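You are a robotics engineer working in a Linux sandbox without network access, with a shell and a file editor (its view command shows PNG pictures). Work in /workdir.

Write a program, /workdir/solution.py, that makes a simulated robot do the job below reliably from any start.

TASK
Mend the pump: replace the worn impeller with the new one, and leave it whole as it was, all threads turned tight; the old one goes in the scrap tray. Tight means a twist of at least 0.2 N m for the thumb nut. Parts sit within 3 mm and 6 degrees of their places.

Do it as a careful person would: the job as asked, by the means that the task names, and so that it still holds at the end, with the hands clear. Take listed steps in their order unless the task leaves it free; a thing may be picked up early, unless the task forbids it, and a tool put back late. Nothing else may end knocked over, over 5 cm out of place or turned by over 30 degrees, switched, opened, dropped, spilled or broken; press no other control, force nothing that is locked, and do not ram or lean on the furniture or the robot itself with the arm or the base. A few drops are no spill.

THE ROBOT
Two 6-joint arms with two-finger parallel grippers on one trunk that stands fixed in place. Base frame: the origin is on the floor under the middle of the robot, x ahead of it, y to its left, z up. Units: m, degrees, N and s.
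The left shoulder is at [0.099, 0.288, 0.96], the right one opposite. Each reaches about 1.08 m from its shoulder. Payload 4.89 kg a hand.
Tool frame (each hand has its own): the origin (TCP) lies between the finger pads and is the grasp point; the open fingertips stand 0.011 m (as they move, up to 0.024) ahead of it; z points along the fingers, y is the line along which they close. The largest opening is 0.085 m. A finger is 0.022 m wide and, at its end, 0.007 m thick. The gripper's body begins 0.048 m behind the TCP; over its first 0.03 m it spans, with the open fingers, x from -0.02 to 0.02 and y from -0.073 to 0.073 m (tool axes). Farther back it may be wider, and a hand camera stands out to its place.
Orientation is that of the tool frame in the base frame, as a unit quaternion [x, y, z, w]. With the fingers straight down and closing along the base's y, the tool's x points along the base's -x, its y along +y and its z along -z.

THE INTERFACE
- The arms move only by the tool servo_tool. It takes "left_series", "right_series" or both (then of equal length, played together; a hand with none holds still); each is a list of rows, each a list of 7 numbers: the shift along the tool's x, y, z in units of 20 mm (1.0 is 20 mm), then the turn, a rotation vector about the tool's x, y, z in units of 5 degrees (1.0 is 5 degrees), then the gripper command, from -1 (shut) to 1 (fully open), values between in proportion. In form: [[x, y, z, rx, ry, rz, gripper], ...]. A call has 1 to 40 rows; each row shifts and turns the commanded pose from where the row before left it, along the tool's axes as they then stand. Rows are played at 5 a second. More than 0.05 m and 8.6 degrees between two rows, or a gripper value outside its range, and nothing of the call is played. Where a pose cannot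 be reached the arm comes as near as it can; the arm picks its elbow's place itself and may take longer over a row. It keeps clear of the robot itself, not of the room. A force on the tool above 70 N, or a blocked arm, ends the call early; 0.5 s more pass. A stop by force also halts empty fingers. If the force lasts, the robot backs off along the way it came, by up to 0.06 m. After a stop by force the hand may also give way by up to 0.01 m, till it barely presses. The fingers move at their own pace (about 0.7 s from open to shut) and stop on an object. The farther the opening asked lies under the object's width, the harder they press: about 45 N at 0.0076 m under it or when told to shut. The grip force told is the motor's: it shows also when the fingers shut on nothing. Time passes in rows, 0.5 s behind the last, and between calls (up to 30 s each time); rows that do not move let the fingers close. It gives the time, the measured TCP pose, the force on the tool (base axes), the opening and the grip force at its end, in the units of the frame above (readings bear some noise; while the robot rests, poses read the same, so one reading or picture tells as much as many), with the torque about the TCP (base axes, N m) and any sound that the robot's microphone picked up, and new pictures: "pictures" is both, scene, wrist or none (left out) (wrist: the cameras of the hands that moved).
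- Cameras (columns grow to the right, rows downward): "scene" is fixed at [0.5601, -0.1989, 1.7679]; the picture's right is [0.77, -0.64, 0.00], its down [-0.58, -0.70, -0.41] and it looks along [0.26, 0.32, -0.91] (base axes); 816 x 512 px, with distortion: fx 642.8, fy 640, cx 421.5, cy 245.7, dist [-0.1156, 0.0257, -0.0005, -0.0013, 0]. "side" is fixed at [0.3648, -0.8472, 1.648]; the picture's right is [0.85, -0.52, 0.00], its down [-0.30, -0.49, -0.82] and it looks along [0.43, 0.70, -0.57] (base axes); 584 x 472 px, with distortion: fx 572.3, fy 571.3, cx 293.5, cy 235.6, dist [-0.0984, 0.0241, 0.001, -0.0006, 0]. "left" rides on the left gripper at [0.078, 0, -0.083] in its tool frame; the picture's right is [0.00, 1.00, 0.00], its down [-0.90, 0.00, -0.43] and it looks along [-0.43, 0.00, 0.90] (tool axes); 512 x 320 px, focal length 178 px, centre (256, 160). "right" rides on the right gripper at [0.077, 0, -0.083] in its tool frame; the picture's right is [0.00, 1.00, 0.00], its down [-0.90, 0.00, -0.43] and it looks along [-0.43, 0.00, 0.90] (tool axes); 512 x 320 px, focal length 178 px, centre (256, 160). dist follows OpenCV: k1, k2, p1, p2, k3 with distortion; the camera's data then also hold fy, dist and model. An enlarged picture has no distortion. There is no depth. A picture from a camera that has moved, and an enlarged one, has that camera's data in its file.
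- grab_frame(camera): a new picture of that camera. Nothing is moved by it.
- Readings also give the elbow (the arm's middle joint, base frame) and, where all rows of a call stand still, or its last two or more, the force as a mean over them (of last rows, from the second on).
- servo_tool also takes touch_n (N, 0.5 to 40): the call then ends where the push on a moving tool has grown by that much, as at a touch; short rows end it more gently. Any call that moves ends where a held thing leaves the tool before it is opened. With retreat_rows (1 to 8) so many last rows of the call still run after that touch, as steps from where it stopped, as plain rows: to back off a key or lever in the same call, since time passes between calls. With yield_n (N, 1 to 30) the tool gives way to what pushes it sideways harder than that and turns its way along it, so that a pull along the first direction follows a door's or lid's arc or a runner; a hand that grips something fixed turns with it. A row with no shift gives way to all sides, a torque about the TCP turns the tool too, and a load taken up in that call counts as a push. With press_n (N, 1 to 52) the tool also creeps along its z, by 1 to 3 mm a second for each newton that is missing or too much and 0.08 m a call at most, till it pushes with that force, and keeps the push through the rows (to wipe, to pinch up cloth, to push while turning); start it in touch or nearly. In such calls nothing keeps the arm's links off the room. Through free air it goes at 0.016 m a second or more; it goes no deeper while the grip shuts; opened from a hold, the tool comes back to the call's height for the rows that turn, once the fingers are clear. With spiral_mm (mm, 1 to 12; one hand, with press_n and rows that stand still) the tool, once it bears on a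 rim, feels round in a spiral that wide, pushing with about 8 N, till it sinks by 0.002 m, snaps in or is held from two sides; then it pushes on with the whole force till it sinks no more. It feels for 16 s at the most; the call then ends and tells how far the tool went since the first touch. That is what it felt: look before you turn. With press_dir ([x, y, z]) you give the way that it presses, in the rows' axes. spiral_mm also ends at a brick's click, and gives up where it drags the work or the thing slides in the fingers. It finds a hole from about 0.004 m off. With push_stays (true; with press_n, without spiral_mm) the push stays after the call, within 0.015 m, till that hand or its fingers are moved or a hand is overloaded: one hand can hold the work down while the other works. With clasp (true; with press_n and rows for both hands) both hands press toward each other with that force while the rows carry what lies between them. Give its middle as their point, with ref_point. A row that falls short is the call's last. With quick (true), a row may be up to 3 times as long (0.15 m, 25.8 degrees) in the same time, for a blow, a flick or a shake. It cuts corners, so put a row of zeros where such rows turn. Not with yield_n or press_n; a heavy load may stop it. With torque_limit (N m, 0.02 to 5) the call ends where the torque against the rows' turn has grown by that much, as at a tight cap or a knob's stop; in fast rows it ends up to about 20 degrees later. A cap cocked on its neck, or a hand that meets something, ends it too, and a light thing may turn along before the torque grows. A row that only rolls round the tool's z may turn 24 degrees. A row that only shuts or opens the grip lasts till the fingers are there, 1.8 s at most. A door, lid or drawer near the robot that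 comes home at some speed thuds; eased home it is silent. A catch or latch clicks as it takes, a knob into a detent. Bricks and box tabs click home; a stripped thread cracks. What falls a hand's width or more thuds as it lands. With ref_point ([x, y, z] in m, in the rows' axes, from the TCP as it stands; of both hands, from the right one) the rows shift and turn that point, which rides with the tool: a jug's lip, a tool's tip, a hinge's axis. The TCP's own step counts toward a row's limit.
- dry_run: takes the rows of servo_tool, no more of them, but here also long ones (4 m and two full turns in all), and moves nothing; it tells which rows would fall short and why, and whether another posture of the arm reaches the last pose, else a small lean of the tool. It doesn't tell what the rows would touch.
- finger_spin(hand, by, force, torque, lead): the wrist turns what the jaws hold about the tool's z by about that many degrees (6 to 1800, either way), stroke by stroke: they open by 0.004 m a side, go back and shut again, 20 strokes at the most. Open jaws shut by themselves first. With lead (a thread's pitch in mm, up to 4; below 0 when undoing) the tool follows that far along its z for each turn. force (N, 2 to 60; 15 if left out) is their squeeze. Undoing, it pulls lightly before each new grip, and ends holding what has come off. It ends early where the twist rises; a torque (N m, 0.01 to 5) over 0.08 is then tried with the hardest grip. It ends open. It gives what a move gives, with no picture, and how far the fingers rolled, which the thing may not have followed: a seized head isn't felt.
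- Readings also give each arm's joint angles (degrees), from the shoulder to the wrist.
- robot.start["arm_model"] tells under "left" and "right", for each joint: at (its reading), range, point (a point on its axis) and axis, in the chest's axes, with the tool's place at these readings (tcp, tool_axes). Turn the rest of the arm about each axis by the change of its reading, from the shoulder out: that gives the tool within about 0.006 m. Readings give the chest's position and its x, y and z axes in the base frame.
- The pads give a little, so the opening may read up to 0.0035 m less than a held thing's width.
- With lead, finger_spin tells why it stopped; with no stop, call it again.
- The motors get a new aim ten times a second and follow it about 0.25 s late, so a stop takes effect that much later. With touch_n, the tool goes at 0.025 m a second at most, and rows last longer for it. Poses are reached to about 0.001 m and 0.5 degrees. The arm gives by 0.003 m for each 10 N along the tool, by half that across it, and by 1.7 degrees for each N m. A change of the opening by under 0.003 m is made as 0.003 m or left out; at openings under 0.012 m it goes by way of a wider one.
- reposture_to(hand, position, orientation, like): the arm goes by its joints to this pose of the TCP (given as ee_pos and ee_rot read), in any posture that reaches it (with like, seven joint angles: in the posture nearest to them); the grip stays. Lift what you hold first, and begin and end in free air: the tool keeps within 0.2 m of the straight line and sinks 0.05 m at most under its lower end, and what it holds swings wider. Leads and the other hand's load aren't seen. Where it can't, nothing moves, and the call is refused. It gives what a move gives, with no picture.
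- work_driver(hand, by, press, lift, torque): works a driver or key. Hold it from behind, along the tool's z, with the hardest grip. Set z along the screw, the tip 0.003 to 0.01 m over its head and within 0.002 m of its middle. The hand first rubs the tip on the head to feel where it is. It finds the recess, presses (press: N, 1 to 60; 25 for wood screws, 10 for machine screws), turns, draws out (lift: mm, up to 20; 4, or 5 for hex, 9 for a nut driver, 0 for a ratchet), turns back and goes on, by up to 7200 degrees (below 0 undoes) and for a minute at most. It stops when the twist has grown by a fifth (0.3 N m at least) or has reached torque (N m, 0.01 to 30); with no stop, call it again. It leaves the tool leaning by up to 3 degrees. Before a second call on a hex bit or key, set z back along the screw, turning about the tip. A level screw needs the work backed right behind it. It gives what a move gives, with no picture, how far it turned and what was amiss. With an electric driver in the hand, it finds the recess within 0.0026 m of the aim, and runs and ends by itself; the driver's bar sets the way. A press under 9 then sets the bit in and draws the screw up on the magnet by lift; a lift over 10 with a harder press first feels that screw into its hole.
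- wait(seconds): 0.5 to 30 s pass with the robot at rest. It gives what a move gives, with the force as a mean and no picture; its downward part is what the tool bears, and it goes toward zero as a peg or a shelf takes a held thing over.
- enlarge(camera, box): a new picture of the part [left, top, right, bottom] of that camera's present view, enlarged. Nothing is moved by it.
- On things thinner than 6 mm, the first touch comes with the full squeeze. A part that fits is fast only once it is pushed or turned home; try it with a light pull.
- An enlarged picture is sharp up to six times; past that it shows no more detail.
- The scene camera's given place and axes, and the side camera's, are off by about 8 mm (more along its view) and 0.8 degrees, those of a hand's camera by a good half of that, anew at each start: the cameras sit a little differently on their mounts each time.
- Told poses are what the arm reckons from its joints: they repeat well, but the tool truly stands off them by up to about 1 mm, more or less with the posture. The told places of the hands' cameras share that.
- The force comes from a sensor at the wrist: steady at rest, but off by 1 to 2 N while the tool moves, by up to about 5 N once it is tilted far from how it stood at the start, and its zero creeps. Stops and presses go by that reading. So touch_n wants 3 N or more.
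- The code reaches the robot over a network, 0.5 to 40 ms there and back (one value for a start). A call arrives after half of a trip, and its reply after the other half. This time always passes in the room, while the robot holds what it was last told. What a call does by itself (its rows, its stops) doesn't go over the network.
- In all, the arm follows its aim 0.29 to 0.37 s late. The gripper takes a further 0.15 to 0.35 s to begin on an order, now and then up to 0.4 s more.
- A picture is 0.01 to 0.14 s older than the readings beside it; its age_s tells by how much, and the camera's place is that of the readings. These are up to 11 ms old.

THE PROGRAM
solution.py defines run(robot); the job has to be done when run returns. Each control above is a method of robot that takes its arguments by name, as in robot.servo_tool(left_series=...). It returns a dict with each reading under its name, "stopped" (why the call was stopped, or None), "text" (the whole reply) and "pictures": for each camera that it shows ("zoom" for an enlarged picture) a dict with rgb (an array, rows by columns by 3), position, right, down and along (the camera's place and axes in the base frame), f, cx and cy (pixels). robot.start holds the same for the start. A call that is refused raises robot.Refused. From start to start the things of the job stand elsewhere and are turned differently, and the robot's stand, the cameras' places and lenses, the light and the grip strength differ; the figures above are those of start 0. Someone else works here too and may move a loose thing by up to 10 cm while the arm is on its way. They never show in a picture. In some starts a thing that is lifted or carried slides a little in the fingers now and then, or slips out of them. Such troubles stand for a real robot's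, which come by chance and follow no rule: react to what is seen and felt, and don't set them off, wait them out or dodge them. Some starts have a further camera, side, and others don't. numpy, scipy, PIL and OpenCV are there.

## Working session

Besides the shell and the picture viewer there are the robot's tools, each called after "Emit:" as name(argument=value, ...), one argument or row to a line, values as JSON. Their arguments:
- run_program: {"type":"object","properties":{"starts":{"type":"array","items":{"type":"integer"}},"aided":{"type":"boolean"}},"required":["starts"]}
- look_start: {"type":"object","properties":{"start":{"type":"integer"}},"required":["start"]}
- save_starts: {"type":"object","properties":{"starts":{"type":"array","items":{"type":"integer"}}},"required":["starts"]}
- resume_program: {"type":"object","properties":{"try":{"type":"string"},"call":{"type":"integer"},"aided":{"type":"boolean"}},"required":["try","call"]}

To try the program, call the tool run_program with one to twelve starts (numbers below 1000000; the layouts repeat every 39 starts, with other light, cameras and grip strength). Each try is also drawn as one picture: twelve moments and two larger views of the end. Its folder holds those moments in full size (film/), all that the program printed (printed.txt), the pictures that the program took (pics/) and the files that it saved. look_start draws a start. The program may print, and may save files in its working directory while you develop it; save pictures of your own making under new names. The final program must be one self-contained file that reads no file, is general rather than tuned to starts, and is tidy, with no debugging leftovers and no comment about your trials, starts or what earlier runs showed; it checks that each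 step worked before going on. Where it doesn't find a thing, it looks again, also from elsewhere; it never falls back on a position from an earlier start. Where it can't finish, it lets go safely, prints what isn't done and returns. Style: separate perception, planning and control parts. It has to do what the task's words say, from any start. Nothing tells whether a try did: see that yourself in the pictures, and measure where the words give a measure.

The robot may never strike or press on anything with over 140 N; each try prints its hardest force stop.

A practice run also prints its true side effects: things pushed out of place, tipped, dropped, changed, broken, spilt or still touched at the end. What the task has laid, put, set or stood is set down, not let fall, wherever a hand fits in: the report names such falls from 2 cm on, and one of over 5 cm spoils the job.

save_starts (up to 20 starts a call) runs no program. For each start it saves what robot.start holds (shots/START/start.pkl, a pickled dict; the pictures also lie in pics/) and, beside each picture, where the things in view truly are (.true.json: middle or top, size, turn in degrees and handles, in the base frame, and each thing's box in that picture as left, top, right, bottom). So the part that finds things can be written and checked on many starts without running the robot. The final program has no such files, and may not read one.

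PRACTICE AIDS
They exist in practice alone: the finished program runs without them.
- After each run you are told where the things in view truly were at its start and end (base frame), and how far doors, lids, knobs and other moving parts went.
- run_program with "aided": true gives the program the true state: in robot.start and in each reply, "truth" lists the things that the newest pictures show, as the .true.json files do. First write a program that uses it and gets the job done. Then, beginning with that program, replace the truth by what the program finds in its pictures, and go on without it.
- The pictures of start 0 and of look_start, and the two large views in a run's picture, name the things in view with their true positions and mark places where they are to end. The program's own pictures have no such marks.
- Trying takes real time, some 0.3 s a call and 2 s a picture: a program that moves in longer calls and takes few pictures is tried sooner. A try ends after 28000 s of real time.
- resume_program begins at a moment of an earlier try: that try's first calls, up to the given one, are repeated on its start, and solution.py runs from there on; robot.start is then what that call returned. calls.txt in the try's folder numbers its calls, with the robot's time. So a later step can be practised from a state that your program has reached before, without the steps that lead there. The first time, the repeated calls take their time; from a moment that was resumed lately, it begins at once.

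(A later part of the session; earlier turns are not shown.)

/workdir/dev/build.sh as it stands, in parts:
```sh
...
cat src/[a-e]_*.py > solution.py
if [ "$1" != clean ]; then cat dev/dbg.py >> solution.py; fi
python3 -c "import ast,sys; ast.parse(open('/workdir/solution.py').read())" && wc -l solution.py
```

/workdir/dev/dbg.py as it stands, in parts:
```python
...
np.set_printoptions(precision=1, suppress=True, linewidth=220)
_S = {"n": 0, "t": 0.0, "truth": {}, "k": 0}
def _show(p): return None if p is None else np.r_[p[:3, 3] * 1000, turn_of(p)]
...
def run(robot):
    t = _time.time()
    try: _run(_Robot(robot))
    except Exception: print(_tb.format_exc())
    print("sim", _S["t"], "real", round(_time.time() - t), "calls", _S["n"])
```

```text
  #396 t772 l 1r  p[835.2 101.  829.6] yaw77.0 lean0.3 j7 90 gap26.1 F[ 0.2  0.7 -0.2] Tz0.020 tighten_nuts>tighten>regrip_nut>shut_on>set_fingers
  #397 t772 l 38r {'torque_limit': 0.32} p[835.2 101.  829.6] yaw76.0 lean0.3 j7 89 gap26.5 F[ 0.   0.5 -0.5] Tz-0.220 tighten_nuts>tighten>tighten STOP row 2 (left hand): torque
  #398 t774 l 1r  p[835.2 100.9 829.7] yaw76.6 lean0.3 j7 90 gap35.1 F[-0.2  0.6 -0.6] Tz-0.010 tighten_nuts>tighten>set_fingers
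  #399 t775 l 4r  p[835.3 101.1 859.3] yaw77.1 lean0.3 j7 90 gap35.1 F[-0.1  0.2 -1.1] Tz-0.020 tighten_nuts>tighten>check_seated>back_off>move
      miss [ 0.1  0.2 -0.4] [-0.   0.   0.5]
  #400 t776 l 2r  p[835.4 100.8 887. ] yaw77.1 lean0.3 j7 90 gap35.1 F[ 0.1  0.3 -0.6] Tz-0.030 tighten_nuts>tighten>check_seated>travel>move
      miss [ 0.1 -0.3  0. ] [-0. -0.  0.]
  #401 t780 l 13r  p[835.3 101.1 889.6] yaw-12.7 lean0.1 j7 0 gap35.1 F[-0.1  0.2 -0.5] Tz-0.010 tighten_nuts>tighten>check_seated>travel>move
      miss [ 0.2  0.4 -0.1] [-0.1  0.   0.5]
  #402 enlarge {'camera': 'left', 'box': [215, 136, 300, 189]} tighten_nuts>tighten>check_seated>view
    find NUT guess [835.1 100.7 800.4   0.    0.    0.2] -> [834.1 100.8 801.4   0.6   1.1   0.2] share 0.88 (0.1s)
    check_seated NUT [-0.  -0.  -0.4  0.6 -0.  -0. ] share 0.82
Done: tighten both nuts.
  #403 t781 l 1r  p[835.3 101.  889.6] yaw-12.7 lean0.1 j7 0 gap44.5 F[-0.2  0.5 -0.5] Tz-0.020 leave>recover>set_fingers
  #404 t782 l 3r  p[835.2 100.9 919.3] yaw-12.7 lean0.1 j7 0 gap44.5 F[-0.1  0.7 -1.2] Tz-0.040 leave>recover>back_off>move
      miss [-0.1 -0.1 -0.3] [0. 0. 0.]
  #405 t786 l 16r  p[ 478.2  518.4 1041.3] yaw31.6 lean0.3 j7 0 gap44.5 F[0.4 0.  0.3] Tz-0.010 leave>rest>travel>move
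      miss [-2.  -1.6  1.4] [0.2 0.2 0.1]
sim 786.5 real 1226 calls 405

start 8: the program ran to its end; ended at 262 s after 135 calls; force stops 0; side effects: none; picture: runs/012_start8/film.png
truly, at the start (base frame, m): new impeller middle [0.897, 0.068, 0.739], turned -133.0 degrees; pump cover middle [0.879, 0.21, 0.821], turned -90.0 degrees; thumb nut middle [0.885, 0.27, 0.809], turned -90.0 degrees; thumb nut middle [0.885, 0.15, 0.809], turned -90.0 degrees; scrap tray top [0.905, -0.23, 0.729], turned -90.0 degrees
truly, at the end (base frame, m): new impeller middle [0.897, 0.068, 0.739], turned -133.0 degrees; pump cover middle [0.879, 0.21, 0.821], turned -90.0 degrees; thumb nut middle [0.885, 0.27, 0.809], turned -90.0 degrees; thumb nut middle [0.885, 0.15, 0.809], turned -90.0 degrees; scrap tray top [0.905, -0.23, 0.729], turned -90.0 degrees
 yaw-5.5 lean0.0 j7 0 gap0.0 F[0.1 0.6 0.2] Tz0.000 get_ready>survey>feel_pump>feel STOP row 9 (left hand): touch; the commanded pose now lies on the row's line, as far along as the tool got
  #126 t244 l 3r  p[885.7 205.8 899.4] yaw-5.5 lean0.0 j7 0 gap0.0 F[ 0.4  0.1 -0.8] Tz0.000 get_ready>survey>feel_pump>back_off>move
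      miss [-0.3 -0.  -0.1] [0. 0. 0.]
  #127 t246 l 1r  p[885.7 205.8 899.3] yaw-5.5 lean0.1 j7 0 gap85.1 F[-0.1  0.1 -0.9] Tz-0.010 get_ready>survey>feel_pump>set_fingers
  #128 t251 l 20r  p[892.5 234.8 899.4] yaw-153.4 lean0.1 j7 -150 gap85.1 F[-0.3 -0.4 -0.1] Tz0.010 get_ready>survey>measure_pump>move
      miss [-0.4  0.3 -0.8] [-0.   0.1  0.1]
  #129 enlarge {'camera': 'left', 'box': [153, 57, 397, 209]} get_ready>survey>measure_pump>sight_pump>view
    find WHOLE_PUMP guess [885.4 205.5 724.4   0.    0.    0. ] -> [884.8 209.5 713.9  -0.   -0.4   0.2] share 0.54 (0.2s)
  #130 t254 l 10r  p[877.6 176.2 899.6] yaw-82.5 lean0.2 j7 -75 gap85.1 F[-0.8 -0.7  0.3] Tz-0.010 get_ready>survey>measure_pump>move
      miss [-0.2 -0.2 -0.6] [-0.   0.2  0.1]
  #131 enlarge {'camera': 'left', 'box': [130, 17, 419, 198]} get_ready>survey>measure_pump>sight_pump>view
    find WHOLE_PUMP guess [885.4 205.5 724.4   0.    0.    0. ] -> [883.2 206.5 714.1  -0.1  -0.1   0. ] share 0.50 (0.3s)
  #132 t257 l 11r  p[885.1 205.2 899.8] yaw-5.6 lean0.0 j7 -0 gap85.1 F[-0.1 -0.1 -0.2] Tz-0.010 get_ready>survey>measure_pump>move
      miss [-0.3 -0.3 -0.4] [ 0.   0.  -0.1]
  #133 enlarge {'camera': 'left', 'box': [148, 61, 359, 193]} get_ready>survey>measure_pump>sight_pump>view
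    find WHOLE_PUMP guess [885.4 205.5 724.4   0.    0.    0. ] -> None share 0.00 (0.3s)
Setback: the left hand's camera does not find the pump.
Giving up, as there were too many setbacks. Not done: find the pump, the new impeller and the tray; take off the first nut; take off the second nut; take off the cover; take off the inlet plate; put the worn impeller in the scrap tray; fit the new impeller; fit the inlet plate; fit the cover; start the first nut; screw down the second nut; screw down the first nut; tighten both nuts.
  #134 t258 l 3r  p[884.9 205.3 929.3] yaw-5.7 lean0.0 j7 -0 gap85.1 F[ 0.2 -0.2 -0.5] Tz0.000 leave>recover>back_off>move
      miss [-0.2  0.1 -0.5] [-0.  -0.  -0.1]
  #135 t262 l 15r  p[ 479.6  519.7 1038.9] yaw31.6 lean0.3 j7 0 gap85.1 F[-0.1 -0.3 -0.4] Tz0.000 leave>rest>travel>move
      miss [-0.4 -0.3 -1.2] [ 0.1 -0.3  0.1]
sim 262.2 real 363 calls 135

start 10: the program ran to its end; ended at 810 s after 420 calls; force stops 0; side effects: none; picture: runs/012_start10/film.png
truly, at the start (base frame, m): new impeller middle [0.888, -0.019, 0.739], turned 14.0 degrees; pump cover middle [0.879, 0.11, 0.821], turned -90.0 degrees; thumb nut middle [0.885, 0.17, 0.809], turned -90.0 degrees; thumb nut middle [0.885, 0.05, 0.809], turned -90.0 degrees; scrap tray top [0.803, -0.24, 0.729], turned -107.0 degrees
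truly, at the end (base frame, m): new impeller middle [0.885, 0.11, 0.791], turned -90.0 degrees; pump cover middle [0.879, 0.109, 0.821], turned -90.0 degrees; thumb nut middle [0.885, 0.17, 0.81], turned -21.0 degrees; thumb nut middle [0.885, 0.05, 0.809], turned 168.0 degrees; worn impeller middle [0.801, -0.239, 0.743], turned 180.0 degrees; scrap tray top [0.803, -0.24, 0.729], turned -107.0 degrees
0.    0.    0.2] share 0.91 (0.1s)
  #407 t788 l 1r  p[882.7  51.1 889.9] yaw-15.4 lean0.1 j7 0 gap35.2 F[-0.2  0.4 -0.5] Tz0.030 tighten_nuts>tighten>reach_for_nut>set_fingers
  #408 t789 l 4r  p[885.2  49.5 850.7] yaw-15.4 lean0.1 j7 0 gap35.2 F[-0.1 -0.1  0.6] Tz0.020 tighten_nuts>tighten>reach_for_nut>reach_down>settle>move
      miss [ 0.1 -0.1  0.3] [ 0.1 -0.   0.2]
  #409 t791 l 6r {'touch_n': 5.0} p[885.2  49.5 829.9] yaw-15.9 lean0.2 j7 -0 gap35.2 F[-0.1 -0.1  0.5] Tz0.030 tighten_nuts>tighten>reach_for_nut>reach_down>feel
  #410 t793 l 5r  p[886.1  50.1 830. ] yaw74.5 lean0.3 j7 90 gap35.2 F[-0.3  0.2  0.1] Tz0.040 tighten_nuts>tighten>regrip_nut
      miss [0.5 0.4 0.1] [0.1 0.2 0.1]
  #411 t794 l 1r  p[885.2  50.3 830.3] yaw74.6 lean0.3 j7 90 gap26.5 F[-1.6  0.2  0. ] Tz0.060 tighten_nuts>tighten>regrip_nut>shut_on>set_fingers
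  #412 t795 l 38r {'torque_limit': 0.32} p[885.2  50.2 830.3] yaw73.7 lean0.2 j7 89 gap26.5 F[-0.7  0.1  0. ] Tz-0.060 tighten_nuts>tighten>tighten STOP row 2 (left hand): torque
  #413 t797 l 1r  p[885.2  50.2 830.4] yaw74.0 lean0.3 j7 90 gap35.2 F[ 0.2 -0.3 -0.2] Tz0.020 tighten_nuts>tighten>set_fingers
  #414 t798 l 4r  p[885.1  50.4 859.6] yaw74.5 lean0.2 j7 90 gap35.2 F[0.3 0.2 0.1] Tz0.000 tighten_nuts>tighten>check_seated>back_off>move
      miss [-0.1  0.2 -0.8] [ 0.1 -0.1  0.5]
  #415 t799 l 2r  p[883.5  51.2 887.2] yaw74.5 lean0.2 j7 90 gap35.2 F[ 0.1  0.  -0.2] Tz0.010 tighten_nuts>tighten>check_seated>travel>move
      miss [ 0.2 -0.   0.1] [ 0.  0. -0.]
  #416 t802 l 13r  p[884.   51.1 889.5] yaw-15.4 lean0.2 j7 0 gap35.2 F[0.2 0.1 0.3] Tz0.020 tighten_nuts>tighten>check_seated>travel>move
      miss [ 1.1  0.1 -0.4] [0.  0.2 0.2]
  #417 enlarge {'camera': 'left', 'box': [221, 135, 306, 189]} tighten_nuts>tighten>check_seated>view
    find NUT guess [885.6  49.7 800.6  -0.   -0.    0.2] -> [884.1  49.8 801.9   0.1   1.5   0.2] share 0.95 (0.1s)
    check_seated NUT [-0.  -0.  -0.7  0.3 -0.3 -0. ] share 0.88
Done: tighten both nuts.
  #418 t804 l 1r  p[884.   51.2 889.6] yaw-15.4 lean0.2 j7 0 gap44.4 F[ 0.  -0.4  0.3] Tz0.020 leave>recover>set_fingers
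  #419 t806 l 4r  p[876.9  54.4 919.3] yaw-15.3 lean0.2 j7 0 gap44.4 F[ 0.  -0.2 -0.5] Tz0.000 leave>recover>back_off>move
      miss [ 0.2 -0.1 -0.3] [ 0.  -0.   0.1]
  #420 t810 l 17r  p[ 480.1  519.8 1040.1] yaw31.3 lean0.2 j7 -0 gap44.4 F[ 0.6 -0.4  0.2] Tz0.010 leave>rest>travel>move
      miss [-0.1 -0.3 -0.1] [ 0.1  0.1 -0.1]
sim 809.7 real 1301 calls 420

start 11: the program ran to its end; ended at 777 s after 404 calls; force stops 0; side effects: none; picture: runs/012_start11/film.png
truly, at the start (base frame, m): new impeller middle [0.791, -0.089, 0.739], turned 57.0 degrees; pump cover middle [0.879, 0.11, 0.821], turned -90.0 degrees; thumb nut middle [0.885, 0.17, 0.809], turned -90.0 degrees; thumb nut middle [0.885, 0.05, 0.809], turned -90.0 degrees; scrap tray top [0.905, -0.33, 0.729], turned -90.0 degrees
truly, at the end (base frame, m): new impeller middle [0.885, 0.11, 0.791], turned 90.0 degrees; pump cover middle [0.879, 0.109, 0.821], turned -90.0 degrees; thumb nut middle [0.885, 0.17, 0.81], turned -20.0 degrees; thumb nut middle [0.885, 0.05, 0.809], turned 177.0 degrees; worn impeller middle [0.897, -0.332, 0.743], turned -180.0 degrees; scrap tray top [0.905, -0.33, 0.729], turned -90.0 degrees
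] share 0.82 (0.1s)
  #391 t756 l 1r  p[883.8  50.6 889.4] yaw-15.2 lean0.2 j7 0 gap35.5 F[ 0.   0.8 -0.7] Tz-0.010 tighten_nuts>tighten>reach_for_nut>set_fingers
  #392 t757 l 4r  p[885.7  50.  850.1] yaw-15.6 lean0.3 j7 -0 gap35.5 F[-0.4 -0.2 -1.3] Tz0.000 tighten_nuts>tighten>reach_for_nut>reach_down>settle>move
      miss [ 0.5  0.  -0.1] [-0.2  0.1  0. ]
  #393 t759 l 6r {'touch_n': 5.0} p[885.6  49.9 829.6] yaw-15.6 lean0.3 j7 -0 gap35.5 F[-0.4 -0.3 -1.3] Tz0.000 tighten_nuts>tighten>reach_for_nut>reach_down>feel
  #394 t760 l 5r  p[885.3  49.9 829.9] yaw74.6 lean0.2 j7 90 gap35.5 F[ 0.1 -0.3 -1.2] Tz-0.020 tighten_nuts>tighten>regrip_nut
      miss [ 0.1 -0.   0.2] [0.  0.2 0.2]
  #395 t762 l 1r  p[885.2  50.2 830.1] yaw74.6 lean0.1 j7 90 gap26.8 F[-2.8  0.8 -0.8] Tz0.010 tighten_nuts>tighten>regrip_nut>shut_on>set_fingers
  #396 t763 l 38r {'torque_limit': 0.32} p[885.2  50.1 830. ] yaw72.2 lean0.2 j7 88 gap26.8 F[ 1.1  0.7 -1. ] Tz-0.330 tighten_nuts>tighten>tighten STOP row 3 (left hand): torque
  #397 t764 l 1r  p[885.2  50.2 830.1] yaw73.3 lean0.2 j7 89 gap35.9 F[ 0.6  0.5 -0.3] Tz-0.010 tighten_nuts>tighten>set_fingers
  #398 t765 l 4r  p[884.9  50.2 860.4] yaw74.2 lean0.0 j7 90 gap35.9 F[ 0.3 -0.1 -2. ] Tz-0.030 tighten_nuts>tighten>check_seated>back_off>move
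      miss [-0.3 -0.   0.3] [-0.  -0.2  0.8]
  #399 t766 l 2r  p[884.2  50.2 886.5] yaw74.7 lean0.0 j7 90 gap35.9 F[ 0.2 -0.1 -1.3] Tz-0.030 tighten_nuts>tighten>check_seated>travel>move
      miss [ 0.2 -0.4 -0.3] [0.  0.  0.6]
  #400 t770 l 13r  p[883.5  50.7 890.2] yaw-15.2 lean0.2 j7 0 gap35.9 F[ 0.3  0.1 -0.6] Tz-0.020 tighten_nuts>tighten>check_seated>travel>move
      miss [ 0.1 -0.   0.5] [-0.1 -0.1  0.5]
  #401 enlarge {'camera': 'left', 'box': [211, 134, 296, 188]} tighten_nuts>tighten>check_seated>view
    find NUT guess [885.2  49.9 800.4  -0.   -0.   -0. ] -> [884.8  49.6 800.6  -0.7   0.2  -0. ] share 0.88 (0.1s)
    check_seated NUT [-0.  -0.  -0.2  0.4 -0.4 -0. ] share 0.86
Done: tighten both nuts.
  #402 t771 l 1r  p[883.6  50.7 890.2] yaw-15.1 lean0.2 j7 0 gap44.8 F[ 0.3  0.  -0.7] Tz-0.010 leave>recover>set_fingers
  #403 t773 l 4r  p[877.4  53.8 920.6] yaw-15.1 lean0.2 j7 0 gap44.8 F[-0.2 -0.2 -1.9] Tz-0.020 leave>recover>back_off>move
      miss [0.2 0.2 0.4] [-0.  0. -0.]
  #404 t777 l 17r  p[ 477.8  518.4 1041.1] yaw31.7 lean0.1 j7 0 gap44.8 F[ 0.3 -0.3 -1. ] Tz-0.010 leave>rest>travel>move
      miss [-2.2 -1.6  1.1] [-0.   0.1  0.2]
sim 776.8 real 1185 calls 404

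start 12: the program ran to its end; ended at 813 s after 443 calls; force stops 0; side effects: none; picture: runs/012_start12/film.png
truly, at the start (base frame, m): new impeller middle [0.945, -0.057, 0.739], turned 136.0 degrees; pump cover middle [0.829, 0.06, 0.821], turned -90.0 degrees; thumb nut middle [0.835, 0.12, 0.809], turned -90.0 degrees; thumb nut middle [0.835, 0.0, 0.809], turned -90.0 degrees; scrap tray top [0.83, -0.286, 0.729], turned 155.0 degrees; scrap tray middle [0.83, -0.286, 0.737], turned 155.0 degrees
truly, at the end (base frame, m): new impeller middle [0.835, 0.06, 0.791], turned 180.0 degrees; inlet plate middle [0.834, 0.06, 0.799], turned -90.0 degrees; pump cover middle [0.829, 0.059, 0.821], turned -91.0 degrees; thumb nut middle [0.835, 0.12, 0.81], turned -26.0 degrees; thumb nut middle [0.835, 0.0, 0.809], turned 175.0 degrees; worn impeller middle [0.827, -0.284, 0.743], turned -180.0 degrees; scrap tray top [0.83, -0.286, 0.729], turned 155.0 degrees
11.9 lean0.3 j7 0 gap36.0 F[ 1.  -0.3 -0.4] Tz-0.010 tighten_nuts>tighten>reach_for_nut>set_fingers
  #431 t794 l 4r  p[833.6 119.4 850.2] yaw-11.9 lean0.3 j7 0 gap36.0 F[ 0.8  0.4 -0.5] Tz0.010 tighten_nuts>tighten>reach_for_nut>reach_down>settle>move
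      miss [-0.4  0.6 -0.2] [-0.2 -0.1  0. ]
  #432 t796 l 6r {'touch_n': 5.0} p[834.2 119.1 830.7] yaw-11.9 lean0.4 j7 0 gap36.0 F[0.4 0.3 0.3] Tz0.010 tighten_nuts>tighten>reach_for_nut>reach_down>feel
  #433 t798 l 5r  p[834.  119.4 830.5] yaw78.4 lean0.4 j7 90 gap36.0 F[ 1.  -0.4  0. ] Tz-0.010 tighten_nuts>tighten>regrip_nut
      miss [0.2 0.1 0.6] [0.1 0.4 0.3]
  #434 t799 l 1r  p[834.5 119.3 830.7] yaw78.4 lean0.4 j7 90 gap26.7 F[ 1.1 -0.4  1.4] Tz0.020 tighten_nuts>tighten>regrip_nut>shut_on>set_fingers
  #435 t800 l 38r {'torque_limit': 0.32} p[834.4 120.  830.7] yaw76.8 lean0.2 j7 89 gap26.7 F[2.  0.5 0.1] Tz-0.210 tighten_nuts>tighten>tighten STOP row 2 (left hand): torque
  #436 t801 l 1r  p[834.4 120.  830.7] yaw76.8 lean0.2 j7 89 gap36.0 F[ 0.7 -0.4  0. ] Tz0.000 tighten_nuts>tighten>set_fingers
  #437 t802 l 3r  p[834.4 120.  860.5] yaw76.8 lean0.2 j7 89 gap36.0 F[ 0.4  0.  -0.5] Tz-0.020 tighten_nuts>tighten>check_seated>back_off>move
      miss [ 0.  -0.  -0.2] [-0.  0.  0.]
  #438 t804 l 2r  p[834.3 120.3 887.3] yaw76.8 lean0.2 j7 89 gap36.0 F[ 0.4 -0.4 -0.7] Tz0.000 tighten_nuts>tighten>check_seated>travel>move
      miss [-0.1  0.3  0.2] [0. 0. 0.]
  #439 t807 l 13r  p[833.8 118.2 889.1] yaw-11.7 lean0.3 j7 0 gap36.0 F[ 0.2 -0.4 -0.5] Tz-0.010 tighten_nuts>tighten>check_seated>travel>move
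      miss [ 0.  -1.1 -0.8] [-0.1 -0.2  0.2]
  #440 enlarge {'camera': 'left', 'box': [213, 130, 298, 184]} tighten_nuts>tighten>check_seated>view
      truth thumb nut [0.835, 0.12, 0.81] yaw -26.0 tilt 0 foot [0.801, 0.818]
    find NUT guess [833.8 119.3 800.6  -0.    0.   -0.1] -> [832.3 119.2 802.7  -0.6   2.   -0.1] share 0.95 (0.1s)
    check_seated NUT [-0.  -0.   0.2  0.6 -0.1  0. ] share 0.83
Done: tighten both nuts.
  #441 t808 l 1r  p[833.8 118.2 889.1] yaw-11.6 lean0.3 j7 0 gap44.8 F[ 0.3 -0.1 -0.5] Tz-0.010 leave>recover>set_fingers
  #442 t809 l 3r  p[833.8 118.4 919. ] yaw-11.6 lean0.3 j7 0 gap44.8 F[ 0.7  0.  -1.3] Tz-0.020 leave>recover>back_off>move
      miss [-0.   0.2 -0.1] [-0. -0. -0.]
  #443 t813 l 15r  p[ 478.8  518.  1041.3] yaw31.5 lean0.4 j7 0 gap44.8 F[ 0.9  0.1 -0.7] Tz-0.020 leave>rest>travel>move
      miss [-1.5 -1.9  1.2] [-0.2  0.3 -0. ]
sim 813.0 real 1250 calls 443

start 14: the program ran to its end; ended at 1139 s after 526 calls; force stops 0; side effects: none; picture: runs/012_start14/film.png
truly, at the start (base frame, m): new impeller middle [0.797, -0.003, 0.739], turned -95.0 degrees; pump cover middle [0.829, 0.16, 0.821], turned -90.0 degrees; thumb nut middle [0.835, 0.22, 0.809], turned -90.0 degrees; thumb nut middle [0.835, 0.1, 0.809], turned -90.0 degrees; scrap tray top [0.855, -0.28, 0.729], turned -90.0 degrees
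truly, at the end (base frame, m): new impeller middle [0.797, -0.003, 0.739], turned -95.0 degrees; inlet plate middle [0.875, 0.35, 0.737], turned -68.0 degrees; pump cover middle [0.749, 0.398, 0.75], turned -75.0 degrees; thumb nut middle [0.695, 0.28, 0.733], turned -62.0 degrees; thumb nut middle [0.685, 0.199, 0.733], turned -69.0 degrees; worn impeller middle [0.829, -0.188, 0.751], turned -69.0 degrees; scrap tray top [0.855, -0.28, 0.729], turned -90.0 degrees
835.3 160.  777.2   0.    0.   -0. ] -> None share 0.00 (0.3s)
  #516 t1120 r 26r  p[ 480.1 -520.8 1040. ] yaw-31.4 lean0.3 j7 -0 gap33.8 F[-0.1  0.4  0.5] Tz-0.030 scrap>take>approach>seek>travel>rest>travel>move
      miss [ 0.3 -0.8  0.1] [ 0.3 -0.1  0. ]
  #517 t1124 l 15r  p[832.6 103.4 934.6] yaw-13.1 lean0.1 j7 -0 gap34.6 F[ 0.7 -0.2  0.8] Tz0.000 scrap>take>approach>seek>travel>move
      miss [ 0.1 -0.1 -0.8] [ 0.   0.1 -0.1]
  #518 grab_frame {'camera': 'left'} scrap>take>approach>seek>view
    find WORN_IMPELLER guess [ 832.5 -196.5  725.4    0.     0.    16.9] -> None share 0.00 (0.9s)
  #519 enlarge {'camera': 'left', 'box': [245, 99, 341, 159]} scrap>take>approach>seek>sight>view
    find WORN_IMPELLER guess [835.3 160.  777.2   0.    0.   -0. ] -> None share 0.00 (0.3s)
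    find WORN_IMPELLER guess [835.3 160.  777.2   0.    0.   -0. ] -> None share 0.00 (0.3s)
  #520 t1130 l 15r  p[ 480.5  520.4 1039.8] yaw31.4 lean0.1 j7 -0 gap34.6 F[ 0.5 -0.1  0.2] Tz-0.010 scrap>take>approach>seek>travel>rest>travel>move
      miss [ 0.7  0.4 -0.1] [-0.1 -0.  -0. ]
  #521 t1132 r 11r  p[ 832.5 -496.7  934.6] yaw-15.6 lean0.3 j7 -0 gap33.8 F[-0.3 -0.4  0.8] Tz-0.010 scrap>take>approach>seek>travel>move
      miss [-0.  -0.2 -0.8] [ 0.2  0.1 -0. ]
  #522 grab_frame {'camera': 'right'} scrap>take>approach>seek>view
    find WORN_IMPELLER guess [ 832.5 -196.5  725.4    0.     0.    16.9] -> None share 0.00 (0.8s)
  #523 enlarge {'camera': 'right', 'box': [336, 0, 512, 110]} scrap>take>approach>seek>sight>view
    find WORN_IMPELLER guess [835.3 160.  777.2   0.    0.   -0. ] -> None share 0.00 (0.1s)
    find WORN_IMPELLER guess [835.3 160.  777.2   0.    0.   -0. ] -> None share 0.00 (0.1s)
Setback: the worn impeller is not to be found.
Giving up, as there were too many setbacks. Not done: put the worn impeller in the scrap tray; fit the new impeller; fit the inlet plate; fit the cover; start the first nut; screw down the second nut; screw down the first nut; tighten both nuts.
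  #524 t1135 r 1r  p[ 832.5 -496.5  934.8] yaw-15.6 lean0.2 j7 0 gap42.9 F[-0.1 -0.1  0.7] Tz-0.010 leave>recover>set_fingers
  #525 t1136 r 3r  p[ 832.5 -496.2  965.1] yaw-15.6 lean0.2 j7 0 gap42.9 F[0.2 0.1 0.1] Tz-0.030 leave>recover>back_off>move
      miss [0.  0.3 0.3] [-0. -0. -0.]
  #526 t1139 r 11r  p[ 479.6 -520.5 1039.8] yaw-31.1 lean0.2 j7 -0 gap42.9 F[0.2 0.3 0.3] Tz-0.020 leave>rest>travel>move
      miss [-0.2 -0.5 -0.1] [-0.2  0.1  0.4]
sim 1139.0 real 1676 calls 526

start 15: the program ran to its end; ended at 831 s after 424 calls; force stops 0; side effects: none; picture: runs/012_start15/film.png
truly, at the start (base frame, m): new impeller middle [0.827, -0.163, 0.739], turned -77.0 degrees; pump cover middle [0.829, 0.11, 0.821], turned -90.0 degrees; thumb nut middle [0.835, 0.17, 0.809], turned -90.0 degrees; thumb nut middle [0.835, 0.05, 0.809], turned -90.0 degrees; scrap tray top [0.855, -0.33, 0.729], turned -90.0 degrees
truly, at the end (base frame, m): new impeller middle [0.835, 0.11, 0.791], turned -90.0 degrees; pump cover middle [0.829, 0.11, 0.821], turned -90.0 degrees; thumb nut middle [0.835, 0.17, 0.81], turned -13.0 degrees; thumb nut middle [0.835, 0.05, 0.809], turned 155.0 degrees; worn impeller middle [0.855, -0.33, 0.743], turned -180.0 degrees; scrap tray top [0.855, -0.33, 0.729], turned -90.0 degrees
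share 0.80 (0.1s)
  #411 t809 l 1r  p[835.4  50.2 889.6] yaw-16.3 lean0.2 j7 0 gap35.3 F[-0.2 -0.5  1. ] Tz-0.030 tighten_nuts>tighten>reach_for_nut>set_fingers
  #412 t810 l 4r  p[834.9  50.1 849.5] yaw-16.3 lean0.2 j7 0 gap35.3 F[-0.5  0.3  0.8] Tz0.020 tighten_nuts>tighten>reach_for_nut>reach_down>settle>move
      miss [ 0.3  0.1 -0.6] [-0.1  0.1  0.2]
  #413 t812 l 6r {'touch_n': 5.0} p[835.1  49.7 829.8] yaw-16.3 lean0.2 j7 0 gap35.3 F[-0.1  0.1  0.9] Tz0.000 tighten_nuts>tighten>reach_for_nut>reach_down>feel
  #414 t814 l 5r  p[835.1  49.6 829.7] yaw73.4 lean0.3 j7 90 gap35.3 F[-0.3 -0.3  0.7] Tz-0.010 tighten_nuts>tighten>regrip_nut
      miss [ 0.  -0.5  0.1] [ 0.3  0.  -0. ]
  #415 t816 l 1r  p[835.   49.7 829.8] yaw73.3 lean0.3 j7 90 gap26.9 F[ 0.9 -0.4  0.9] Tz-0.050 tighten_nuts>tighten>regrip_nut>shut_on>set_fingers
  #416 t817 l 38r {'torque_limit': 0.32} p[835.   49.8 829.7] yaw65.0 lean0.1 j7 82 gap26.0 F[-0.7 -0.4  0.3] Tz-0.320 tighten_nuts>tighten>tighten STOP row 3 (left hand): torque
  #417 t818 l 1r  p[835.   49.8 829.7] yaw65.7 lean0.1 j7 82 gap35.3 F[-0.7 -0.7  0.4] Tz-0.010 tighten_nuts>tighten>set_fingers
  #418 t819 l 3r  p[835.   49.9 860.2] yaw66.5 lean0.2 j7 83 gap35.3 F[-0.5 -1.2  0.1] Tz-0.030 tighten_nuts>tighten>check_seated>back_off>move
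      miss [-0.   0.1  0.5] [-0.1 -0.1  0.8]
  #419 t821 l 2r  p[835.1  49.8 886.6] yaw67.0 lean0.2 j7 84 gap35.3 F[-0.3 -0.5  0.9] Tz-0.010 tighten_nuts>tighten>check_seated>travel>move
      miss [ 0.1 -0.1 -0.2] [0.  0.  0.5]
  #420 t824 l 12r  p[834.8  49.7 890. ] yaw-16.4 lean0.3 j7 0 gap35.3 F[-0.3  0.4  0.7] Tz-0.020 tighten_nuts>tighten>check_seated>travel>move
      miss [-0.3 -0.4  0.4] [-0.2  0.1  0.1]
  #421 enlarge {'camera': 'left', 'box': [214, 131, 299, 185]} tighten_nuts>tighten>check_seated>view
    find NUT guess [835.1  50.1 800.3   0.   -0.    0.1] -> [833.9  49.7 801.6  -0.8   1.3   0.1] share 0.89 (0.1s)
    check_seated NUT [-0.  -0.   0.1  1.1 -1.1 -0. ] share 0.85
Done: tighten both nuts.
  #422 t825 l 1r  p[834.8  49.7 890. ] yaw-16.4 lean0.3 j7 0 gap44.1 F[-0.2  0.5  0.8] Tz-0.020 leave>recover>set_fingers
  #423 t826 l 4r  p[835.   50.  919.9] yaw-16.4 lean0.2 j7 0 gap44.1 F[-0.2  0.2  0.2] Tz-0.040 leave>recover>back_off>move
      miss [ 0.2  0.3 -0.1] [-0.  -0.1  0. ]
  #424 t831 l 17r  p[ 478.9  518.9 1041.1] yaw31.7 lean0.2 j7 0 gap44.1 F[0.  0.3 0.6] Tz-0.020 leave>rest>travel>move
      miss [-1.2 -1.1  1.2] [0.2 0.1 0.2]
sim 830.8 real 1354 calls 424

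start 17: the program ran to its end; ended at 779 s after 401 calls; force stops 0; side effects: none; picture: runs/012_start17/film.png
truly, at the start (base frame, m): new impeller middle [0.732, -0.053, 0.739], turned -131.0 degrees; pump cover middle [0.829, 0.16, 0.821], turned -90.0 degrees; thumb nut middle [0.835, 0.22, 0.809], turned -90.0 degrees; thumb nut middle [0.835, 0.1, 0.809], turned -90.0 degrees; scrap tray top [0.855, -0.28, 0.729], turned -90.0 degrees
truly, at the end (base frame, m): new impeller middle [0.835, 0.16, 0.791], turned -90.0 degrees; pump cover middle [0.829, 0.159, 0.821], turned -91.0 degrees; thumb nut middle [0.835, 0.22, 0.81], turned -7.0 degrees; thumb nut middle [0.835, 0.1, 0.809], turned 155.0 degrees; worn impeller middle [0.854, -0.282, 0.743], turned -90.0 degrees; scrap tray top [0.855, -0.28, 0.729], turned -90.0 degrees
.    0.    0. ] share 0.83 (0.1s)
  #388 t757 l 1r  p[835.2 100.3 889.9] yaw-13.2 lean0.3 j7 0 gap35.2 F[0.6 0.1 0. ] Tz0.000 tighten_nuts>tighten>reach_for_nut>set_fingers
  #389 t759 l 4r  p[834.8 100.8 850.3] yaw-13.2 lean0.3 j7 0 gap35.2 F[ 0.6 -0.3  0.8] Tz0.020 tighten_nuts>tighten>reach_for_nut>reach_down>settle>move
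      miss [-0.1  0.1 -0. ] [0.1 0.2 0. ]
  #390 t760 l 6r {'touch_n': 5.0} p[834.6 100.9 830.1] yaw-13.2 lean0.3 j7 0 gap35.2 F[ 0.4 -0.5  0.8] Tz0.020 tighten_nuts>tighten>reach_for_nut>reach_down>feel
  #391 t762 l 5r  p[834.8 100.6 829.6] yaw76.9 lean0.3 j7 90 gap35.2 F[0.4 0.1 0.5] Tz0.000 tighten_nuts>tighten>regrip_nut
      miss [ 0.2  0.1 -0.2] [ 0.1 -0.3  0.1]
  #392 t764 l 1r  p[834.9 100.4 829.8] yaw76.9 lean0.3 j7 90 gap26.7 F[ 2.7 -0.6  0.4] Tz-0.010 tighten_nuts>tighten>regrip_nut>shut_on>set_fingers
  #393 t765 l 38r {'torque_limit': 0.32} p[834.9 100.4 829.8] yaw64.2 lean0.2 j7 77 gap26.0 F[ 0.4 -0.5  0.6] Tz-0.300 tighten_nuts>tighten>tighten STOP row 4 (left hand): torque
  #394 t767 l 1r  p[834.9 100.4 829.8] yaw65.2 lean0.2 j7 78 gap35.2 F[ 0.2 -0.4  0.5] Tz0.010 tighten_nuts>tighten>set_fingers
  #395 t768 l 3r  p[834.8 100.7 859.7] yaw66.1 lean0.3 j7 79 gap35.2 F[ 0.5 -0.2 -0.2] Tz-0.010 tighten_nuts>tighten>check_seated>back_off>move
      miss [-0.1  0.3 -0.1] [-0.1 -0.1  0.9]
  #396 t769 l 2r  p[834.6 100.5 887.1] yaw66.6 lean0.3 j7 80 gap35.2 F[0.2 0.  0. ] Tz-0.010 tighten_nuts>tighten>check_seated>travel>move
      miss [-0.2 -0.2  0. ] [-0.   0.   0.5]
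  #397 t772 l 11r  p[834.8 100.4 890.3] yaw-12.9 lean0.0 j7 0 gap35.2 F[ 0.1 -0.1  0.6] Tz-0.010 tighten_nuts>tighten>check_seated>travel>move
      miss [ 0.2 -0.1  0.5] [0.  0.  0.4]
  #398 enlarge {'camera': 'left', 'box': [209, 129, 294, 182]} tighten_nuts>tighten>check_seated>view
    find NUT guess [834.6 100.5 800.5  -0.    0.    0. ] -> [834.1  99.9 801.3  -1.1   1.4   0. ] share 0.94 (0.1s)
    check_seated NUT [-0.  -0.   0.2  0.8  0.3 -0. ] share 0.86
Done: tighten both nuts.
  #399 t773 l 1r  p[834.8 100.4 890.3] yaw-12.9 lean0.0 j7 0 gap44.5 F[-0.1 -0.1  0.4] Tz-0.010 leave>recover>set_fingers
  #400 t775 l 4r  p[834.9 100.2 919.9] yaw-12.9 lean0.0 j7 0 gap44.5 F[ 0.5 -0.1  0.1] Tz-0.010 leave>recover>back_off>move
      miss [ 0.1 -0.2 -0.4] [-0. -0. -0.]
  #401 t779 l 16r  p[ 478.1  518.8 1040.9] yaw31.7 lean0.1 j7 0 gap44.5 F[ 0.3 -0.7  0.5] Tz0.000 leave>rest>travel>move
      miss [-2.  -1.3  1. ] [0.1 0.  0.2]
sim 778.6 real 1210 calls 401

start 19: the program ran to its end; ended at 804 s after 441 calls; force stops 0; side effects: none; picture: runs/012_start19/film.png
truly, at the start (base frame, m): new impeller middle [0.946, 0.032, 0.739], turned 170.0 degrees; pump cover middle [0.879, 0.26, 0.821], turned -90.0 degrees; thumb nut middle [0.885, 0.32, 0.809], turned -90.0 degrees; thumb nut middle [0.885, 0.2, 0.809], turned -90.0 degrees; scrap tray top [0.812, 0.046, 0.729], turned -94.0 degrees
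truly, at the end (base frame, m): new impeller middle [0.885, 0.26, 0.791], turned 179.0 degrees; pump cover middle [0.879, 0.259, 0.821], turned -90.0 degrees; thumb nut middle [0.885, 0.32, 0.81], turned 2.0 degrees; thumb nut middle [0.885, 0.2, 0.809], turned 137.0 degrees; worn impeller middle [0.812, 0.045, 0.743], turned -105.0 degrees; scrap tray top [0.812, 0.046, 0.729], turned -94.0 degrees
   0.   -0.1] share 0.86 (0.1s)
  #428 t784 l 1r  p[885.1 199.7 889.6] yaw-5.6 lean0.2 j7 0 gap35.2 F[-0.1  0.1 -0.3] Tz0.020 tighten_nuts>tighten>reach_for_nut>set_fingers
  #429 t785 l 4r  p[884.9 199.7 850.4] yaw-5.6 lean0.2 j7 0 gap35.2 F[0.1 0.  0. ] Tz0.020 tighten_nuts>tighten>reach_for_nut>reach_down>settle>move
      miss [ 0.2 -0.4  0.1] [ 0.2 -0.   0.3]
  #430 t787 l 6r {'touch_n': 5.0} p[885.2 199.9 829.4] yaw-6.1 lean0.4 j7 -0 gap35.2 F[-0.1  0.  -0.3] Tz0.010 tighten_nuts>tighten>reach_for_nut>reach_down>feel
  #431 t789 l 5r  p[885.  199.8 829.4] yaw84.1 lean0.3 j7 90 gap35.2 F[-0.3 -0.4 -0.4] Tz0.000 tighten_nuts>tighten>regrip_nut
      miss [ 0.3 -0.4 -0.4] [-0.3 -0.2 -0. ]
  #432 t790 l 1r  p[884.9 199.8 829.5] yaw84.0 lean0.3 j7 90 gap26.8 F[ 1.  -0.5  0. ] Tz0.000 tighten_nuts>tighten>regrip_nut>shut_on>set_fingers
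  #433 t792 l 38r {'torque_limit': 0.32} p[884.9 199.7 829.4] yaw76.2 lean0.2 j7 82 gap26.0 F[ 0.5  0.2 -0.1] Tz-0.250 tighten_nuts>tighten>tighten STOP row 4 (left hand): torque
  #434 t792 l 1r  p[884.9 199.7 829.4] yaw76.8 lean0.2 j7 83 gap35.2 F[ 0.3  0.2 -0.1] Tz0.020 tighten_nuts>tighten>set_fingers
  #435 t794 l 3r  p[885.2 199.7 859.6] yaw77.3 lean0.2 j7 83 gap35.2 F[-0.1 -0.3 -0.6] Tz-0.010 tighten_nuts>tighten>check_seated>back_off>move
      miss [ 0.3 -0.   0.2] [0.  0.  0.6]
  #436 t795 l 2r  p[885.3 199.7 887. ] yaw77.8 lean0.2 j7 84 gap35.2 F[ 0.1 -0.3 -0.7] Tz-0.010 tighten_nuts>tighten>check_seated>travel>move
      miss [ 0.1  0.  -0. ] [0.  0.  0.5]
  #437 t798 l 12r  p[884.7 200.3 890.5] yaw-5.7 lean0.2 j7 0 gap35.2 F[ 0.  -0.4 -0.3] Tz0.010 tighten_nuts>tighten>check_seated>travel>move
      miss [-0.   0.1  0.7] [-0.1  0.1  0.2]
  #438 enlarge {'camera': 'left', 'box': [217, 134, 302, 188]} tighten_nuts>tighten>check_seated>view
    find NUT guess [884.7 200.2 800.5   0.    0.   -0.1] -> [884.4 200.1 800.9   0.7   0.9  -0.1] share 0.86 (0.1s)
    check_seated NUT [-0.  -0.  -0.   0.9  0.4 -0. ] share 0.83
Done: tighten both nuts.
  #439 t799 l 1r  p[884.7 200.3 890.4] yaw-5.7 lean0.2 j7 0 gap44.4 F[ 0.  -0.2 -0.5] Tz0.010 leave>recover>set_fingers
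  #440 t801 l 4r  p[884.6 200.4 920.4] yaw-5.7 lean0.2 j7 0 gap44.4 F[-0.1 -0.1 -0.3] Tz-0.010 leave>recover>back_off>move
      miss [-0.1  0.1  0. ] [-0.  0.  0.]
  #441 t804 l 15r  p[ 478.9  519.2 1039.6] yaw31.6 lean0.2 j7 0 gap44.4 F[ 0.4 -0.5  0.1] Tz-0.010 leave>rest>travel>move
      miss [-0.9 -0.9 -0.4] [-0.1  0.1  0.1]
sim 804.5 real 1255 calls 441
```

```bash
cd /workdir; python3 - <<'EOF'
s=open('dev/dbg.py').read()
s=s.replace('''_S = {"n"''','''import builtins as _b
_LOG = []
def print(*a):
    line = " ".join(map(str, a)); _LOG.append(line)
    if not line.startswith((" ", "Done")): _b.print(f"[{_S['n']}] " + line[:150] if "Traceback" not in line else line)
_S = {"n"''')
s=s.replace('''"calls", _S["n"])''','''"calls", _S["n"])
    open("log.txt", "w").write("\\n".join(_LOG))''')
open('dev/dbg.py','w').write(s)
EOF
for s in 2 4 6 7 10 11 12 14 15 17 19; do echo "== $s"; grep -n "^Setback\|^The \|^Looking" runs/012_start$s/printed.txt | head -12; done; grep -v "^  #\|miss" runs/012_start8/printed.txt | head -20; ls runs/012_start8/*.jpg | head
```

```text
== 2
385:Setback: the new impeller is not between the fingers.
397:The new impeller is not where it was.
== 4
360:The new impeller is not where it was.
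== 6
== 7
== 10
== 11
== 12
== 14
327:Setback: the worn impeller slipped out of the fingers.
331:Looking for the worn impeller.
387:Setback: the worn impeller is not to be found.
391:Looking for the worn impeller.
429:The worn impeller is not where it was.
432:Looking for the worn impeller.
455:The worn impeller is not where it was.
458:Looking for the worn impeller.
511:Setback: the worn impeller is not to be found.
515:Looking for the worn impeller.
539:The worn impeller is not where it was.
542:Looking for the worn impeller.
== 15
== 17
== 19
383:Setback: the new impeller does not sit right.
424:Setback: the new impeller does not sit right.
      truth new impeller [0.897, 0.068, 0.739] yaw -133.0 tilt 0 foot [0.725, 0.753]
      truth pump cover [0.879, 0.21, 0.821] yaw -90.0 tilt 0 foot [0.796, 0.846]
      truth thumb nut [0.885, 0.27, 0.809] yaw -90.0 tilt 0 foot [0.801, 0.818]
      truth thumb nut [0.885, 0.15, 0.809] yaw -90.0 tilt 0 foot [0.801, 0.818]
    find WHOLE_PUMP guess [850.   0. 730.   0.   0.   0.] -> [890.  208.  703.   -0.   -0.2   0. ] share 0.78 (1.8s)
      truth leaflet [1.118, 0.116, 0.858] yaw -91.0 tilt 0 foot [0.725, 0.99]
    find WHOLE_PUMP guess [890. 208. 703.   0.   0.   0.] -> [885.5 205.5 710.7  -0.3   0.5   0. ] share 0.87 (2.3s)
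    find WHOLE_PUMP guess [885.5 205.5 724.6   0.    0.    0. ] -> [884.9 209.7 713.9  -0.   -0.4   0.1] share 0.55 (0.2s)
      truth scrap tray [0.905, -0.23, 0.737] yaw -90.0 tilt 0 foot [0.725, 0.75]
    find WHOLE_PUMP guess [885.5 205.5 724.6   0.    0.    0. ] -> None share 0.00 (0.2s)
Setback: the left hand's camera does not find the pump.
    find WHOLE_PUMP guess [850.   0. 730.   0.   0.   0.] -> [890.  208.  703.   -0.   -0.1   0. ] share 0.78 (1.7s)
    find WHOLE_PUMP guess [890. 208. 703.   0.   0.   0.] -> [885.6 205.8 710.6  -0.3   0.6   0. ] share 0.86 (2.1s)
    find WHOLE_PUMP guess [885.6 205.8 724.6   0.    0.    0. ] -> [884.8 209.6 713.5  -0.   -0.4   0.2] share 0.55 (0.2s)
    find WHOLE_PUMP guess [885.6 205.8 724.6   0.    0.    0. ] -> None share 0.00 (0.2s)
Setback: the left hand's camera does not find the pump.
    find WHOLE_PUMP guess [850.   0. 730.   0.   0.   0.] -> [890.  208.  703.   -0.   -0.1   0. ] share 0.78 (1.7s)
    find WHOLE_PUMP guess [890. 208. 703.   0.   0.   0.] -> [885.6 205.5 710.9  -0.3   0.6   0. ] share 0.87 (2.1s)
    find WHOLE_PUMP guess [885.6 205.5 724.5   0.    0.    0. ] -> [884.7 209.7 713.8  -0.   -0.4   0.1] share 0.57 (0.3s)
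    find WHOLE_PUMP guess [885.6 205.5 724.5   0.    0.    0. ] -> [881.5 208.8 714.    0.6   0.7   0.2] share 0.51 (0.3s)
runs/012_start8/o006_001_WHOLE_PUMP.jpg
runs/012_start8/o008_002_WHOLE_PUMP.jpg
runs/012_start8/o015_003_WHOLE_PUMP.jpg
runs/012_start8/o017_004_WHOLE_PUMP.jpg
runs/012_start8/o022_005_WHOLE_PUMP.jpg
runs/012_start8/o024_006_WHOLE_PUMP.jpg
runs/012_start8/o031_007_WHOLE_PUMP.jpg
runs/012_start8/o033_008_WHOLE_PUMP.jpg
runs/012_start8/o038_009_WHOLE_PUMP.jpg
runs/012_start8/o040_010_WHOLE_PUMP.jpg
```

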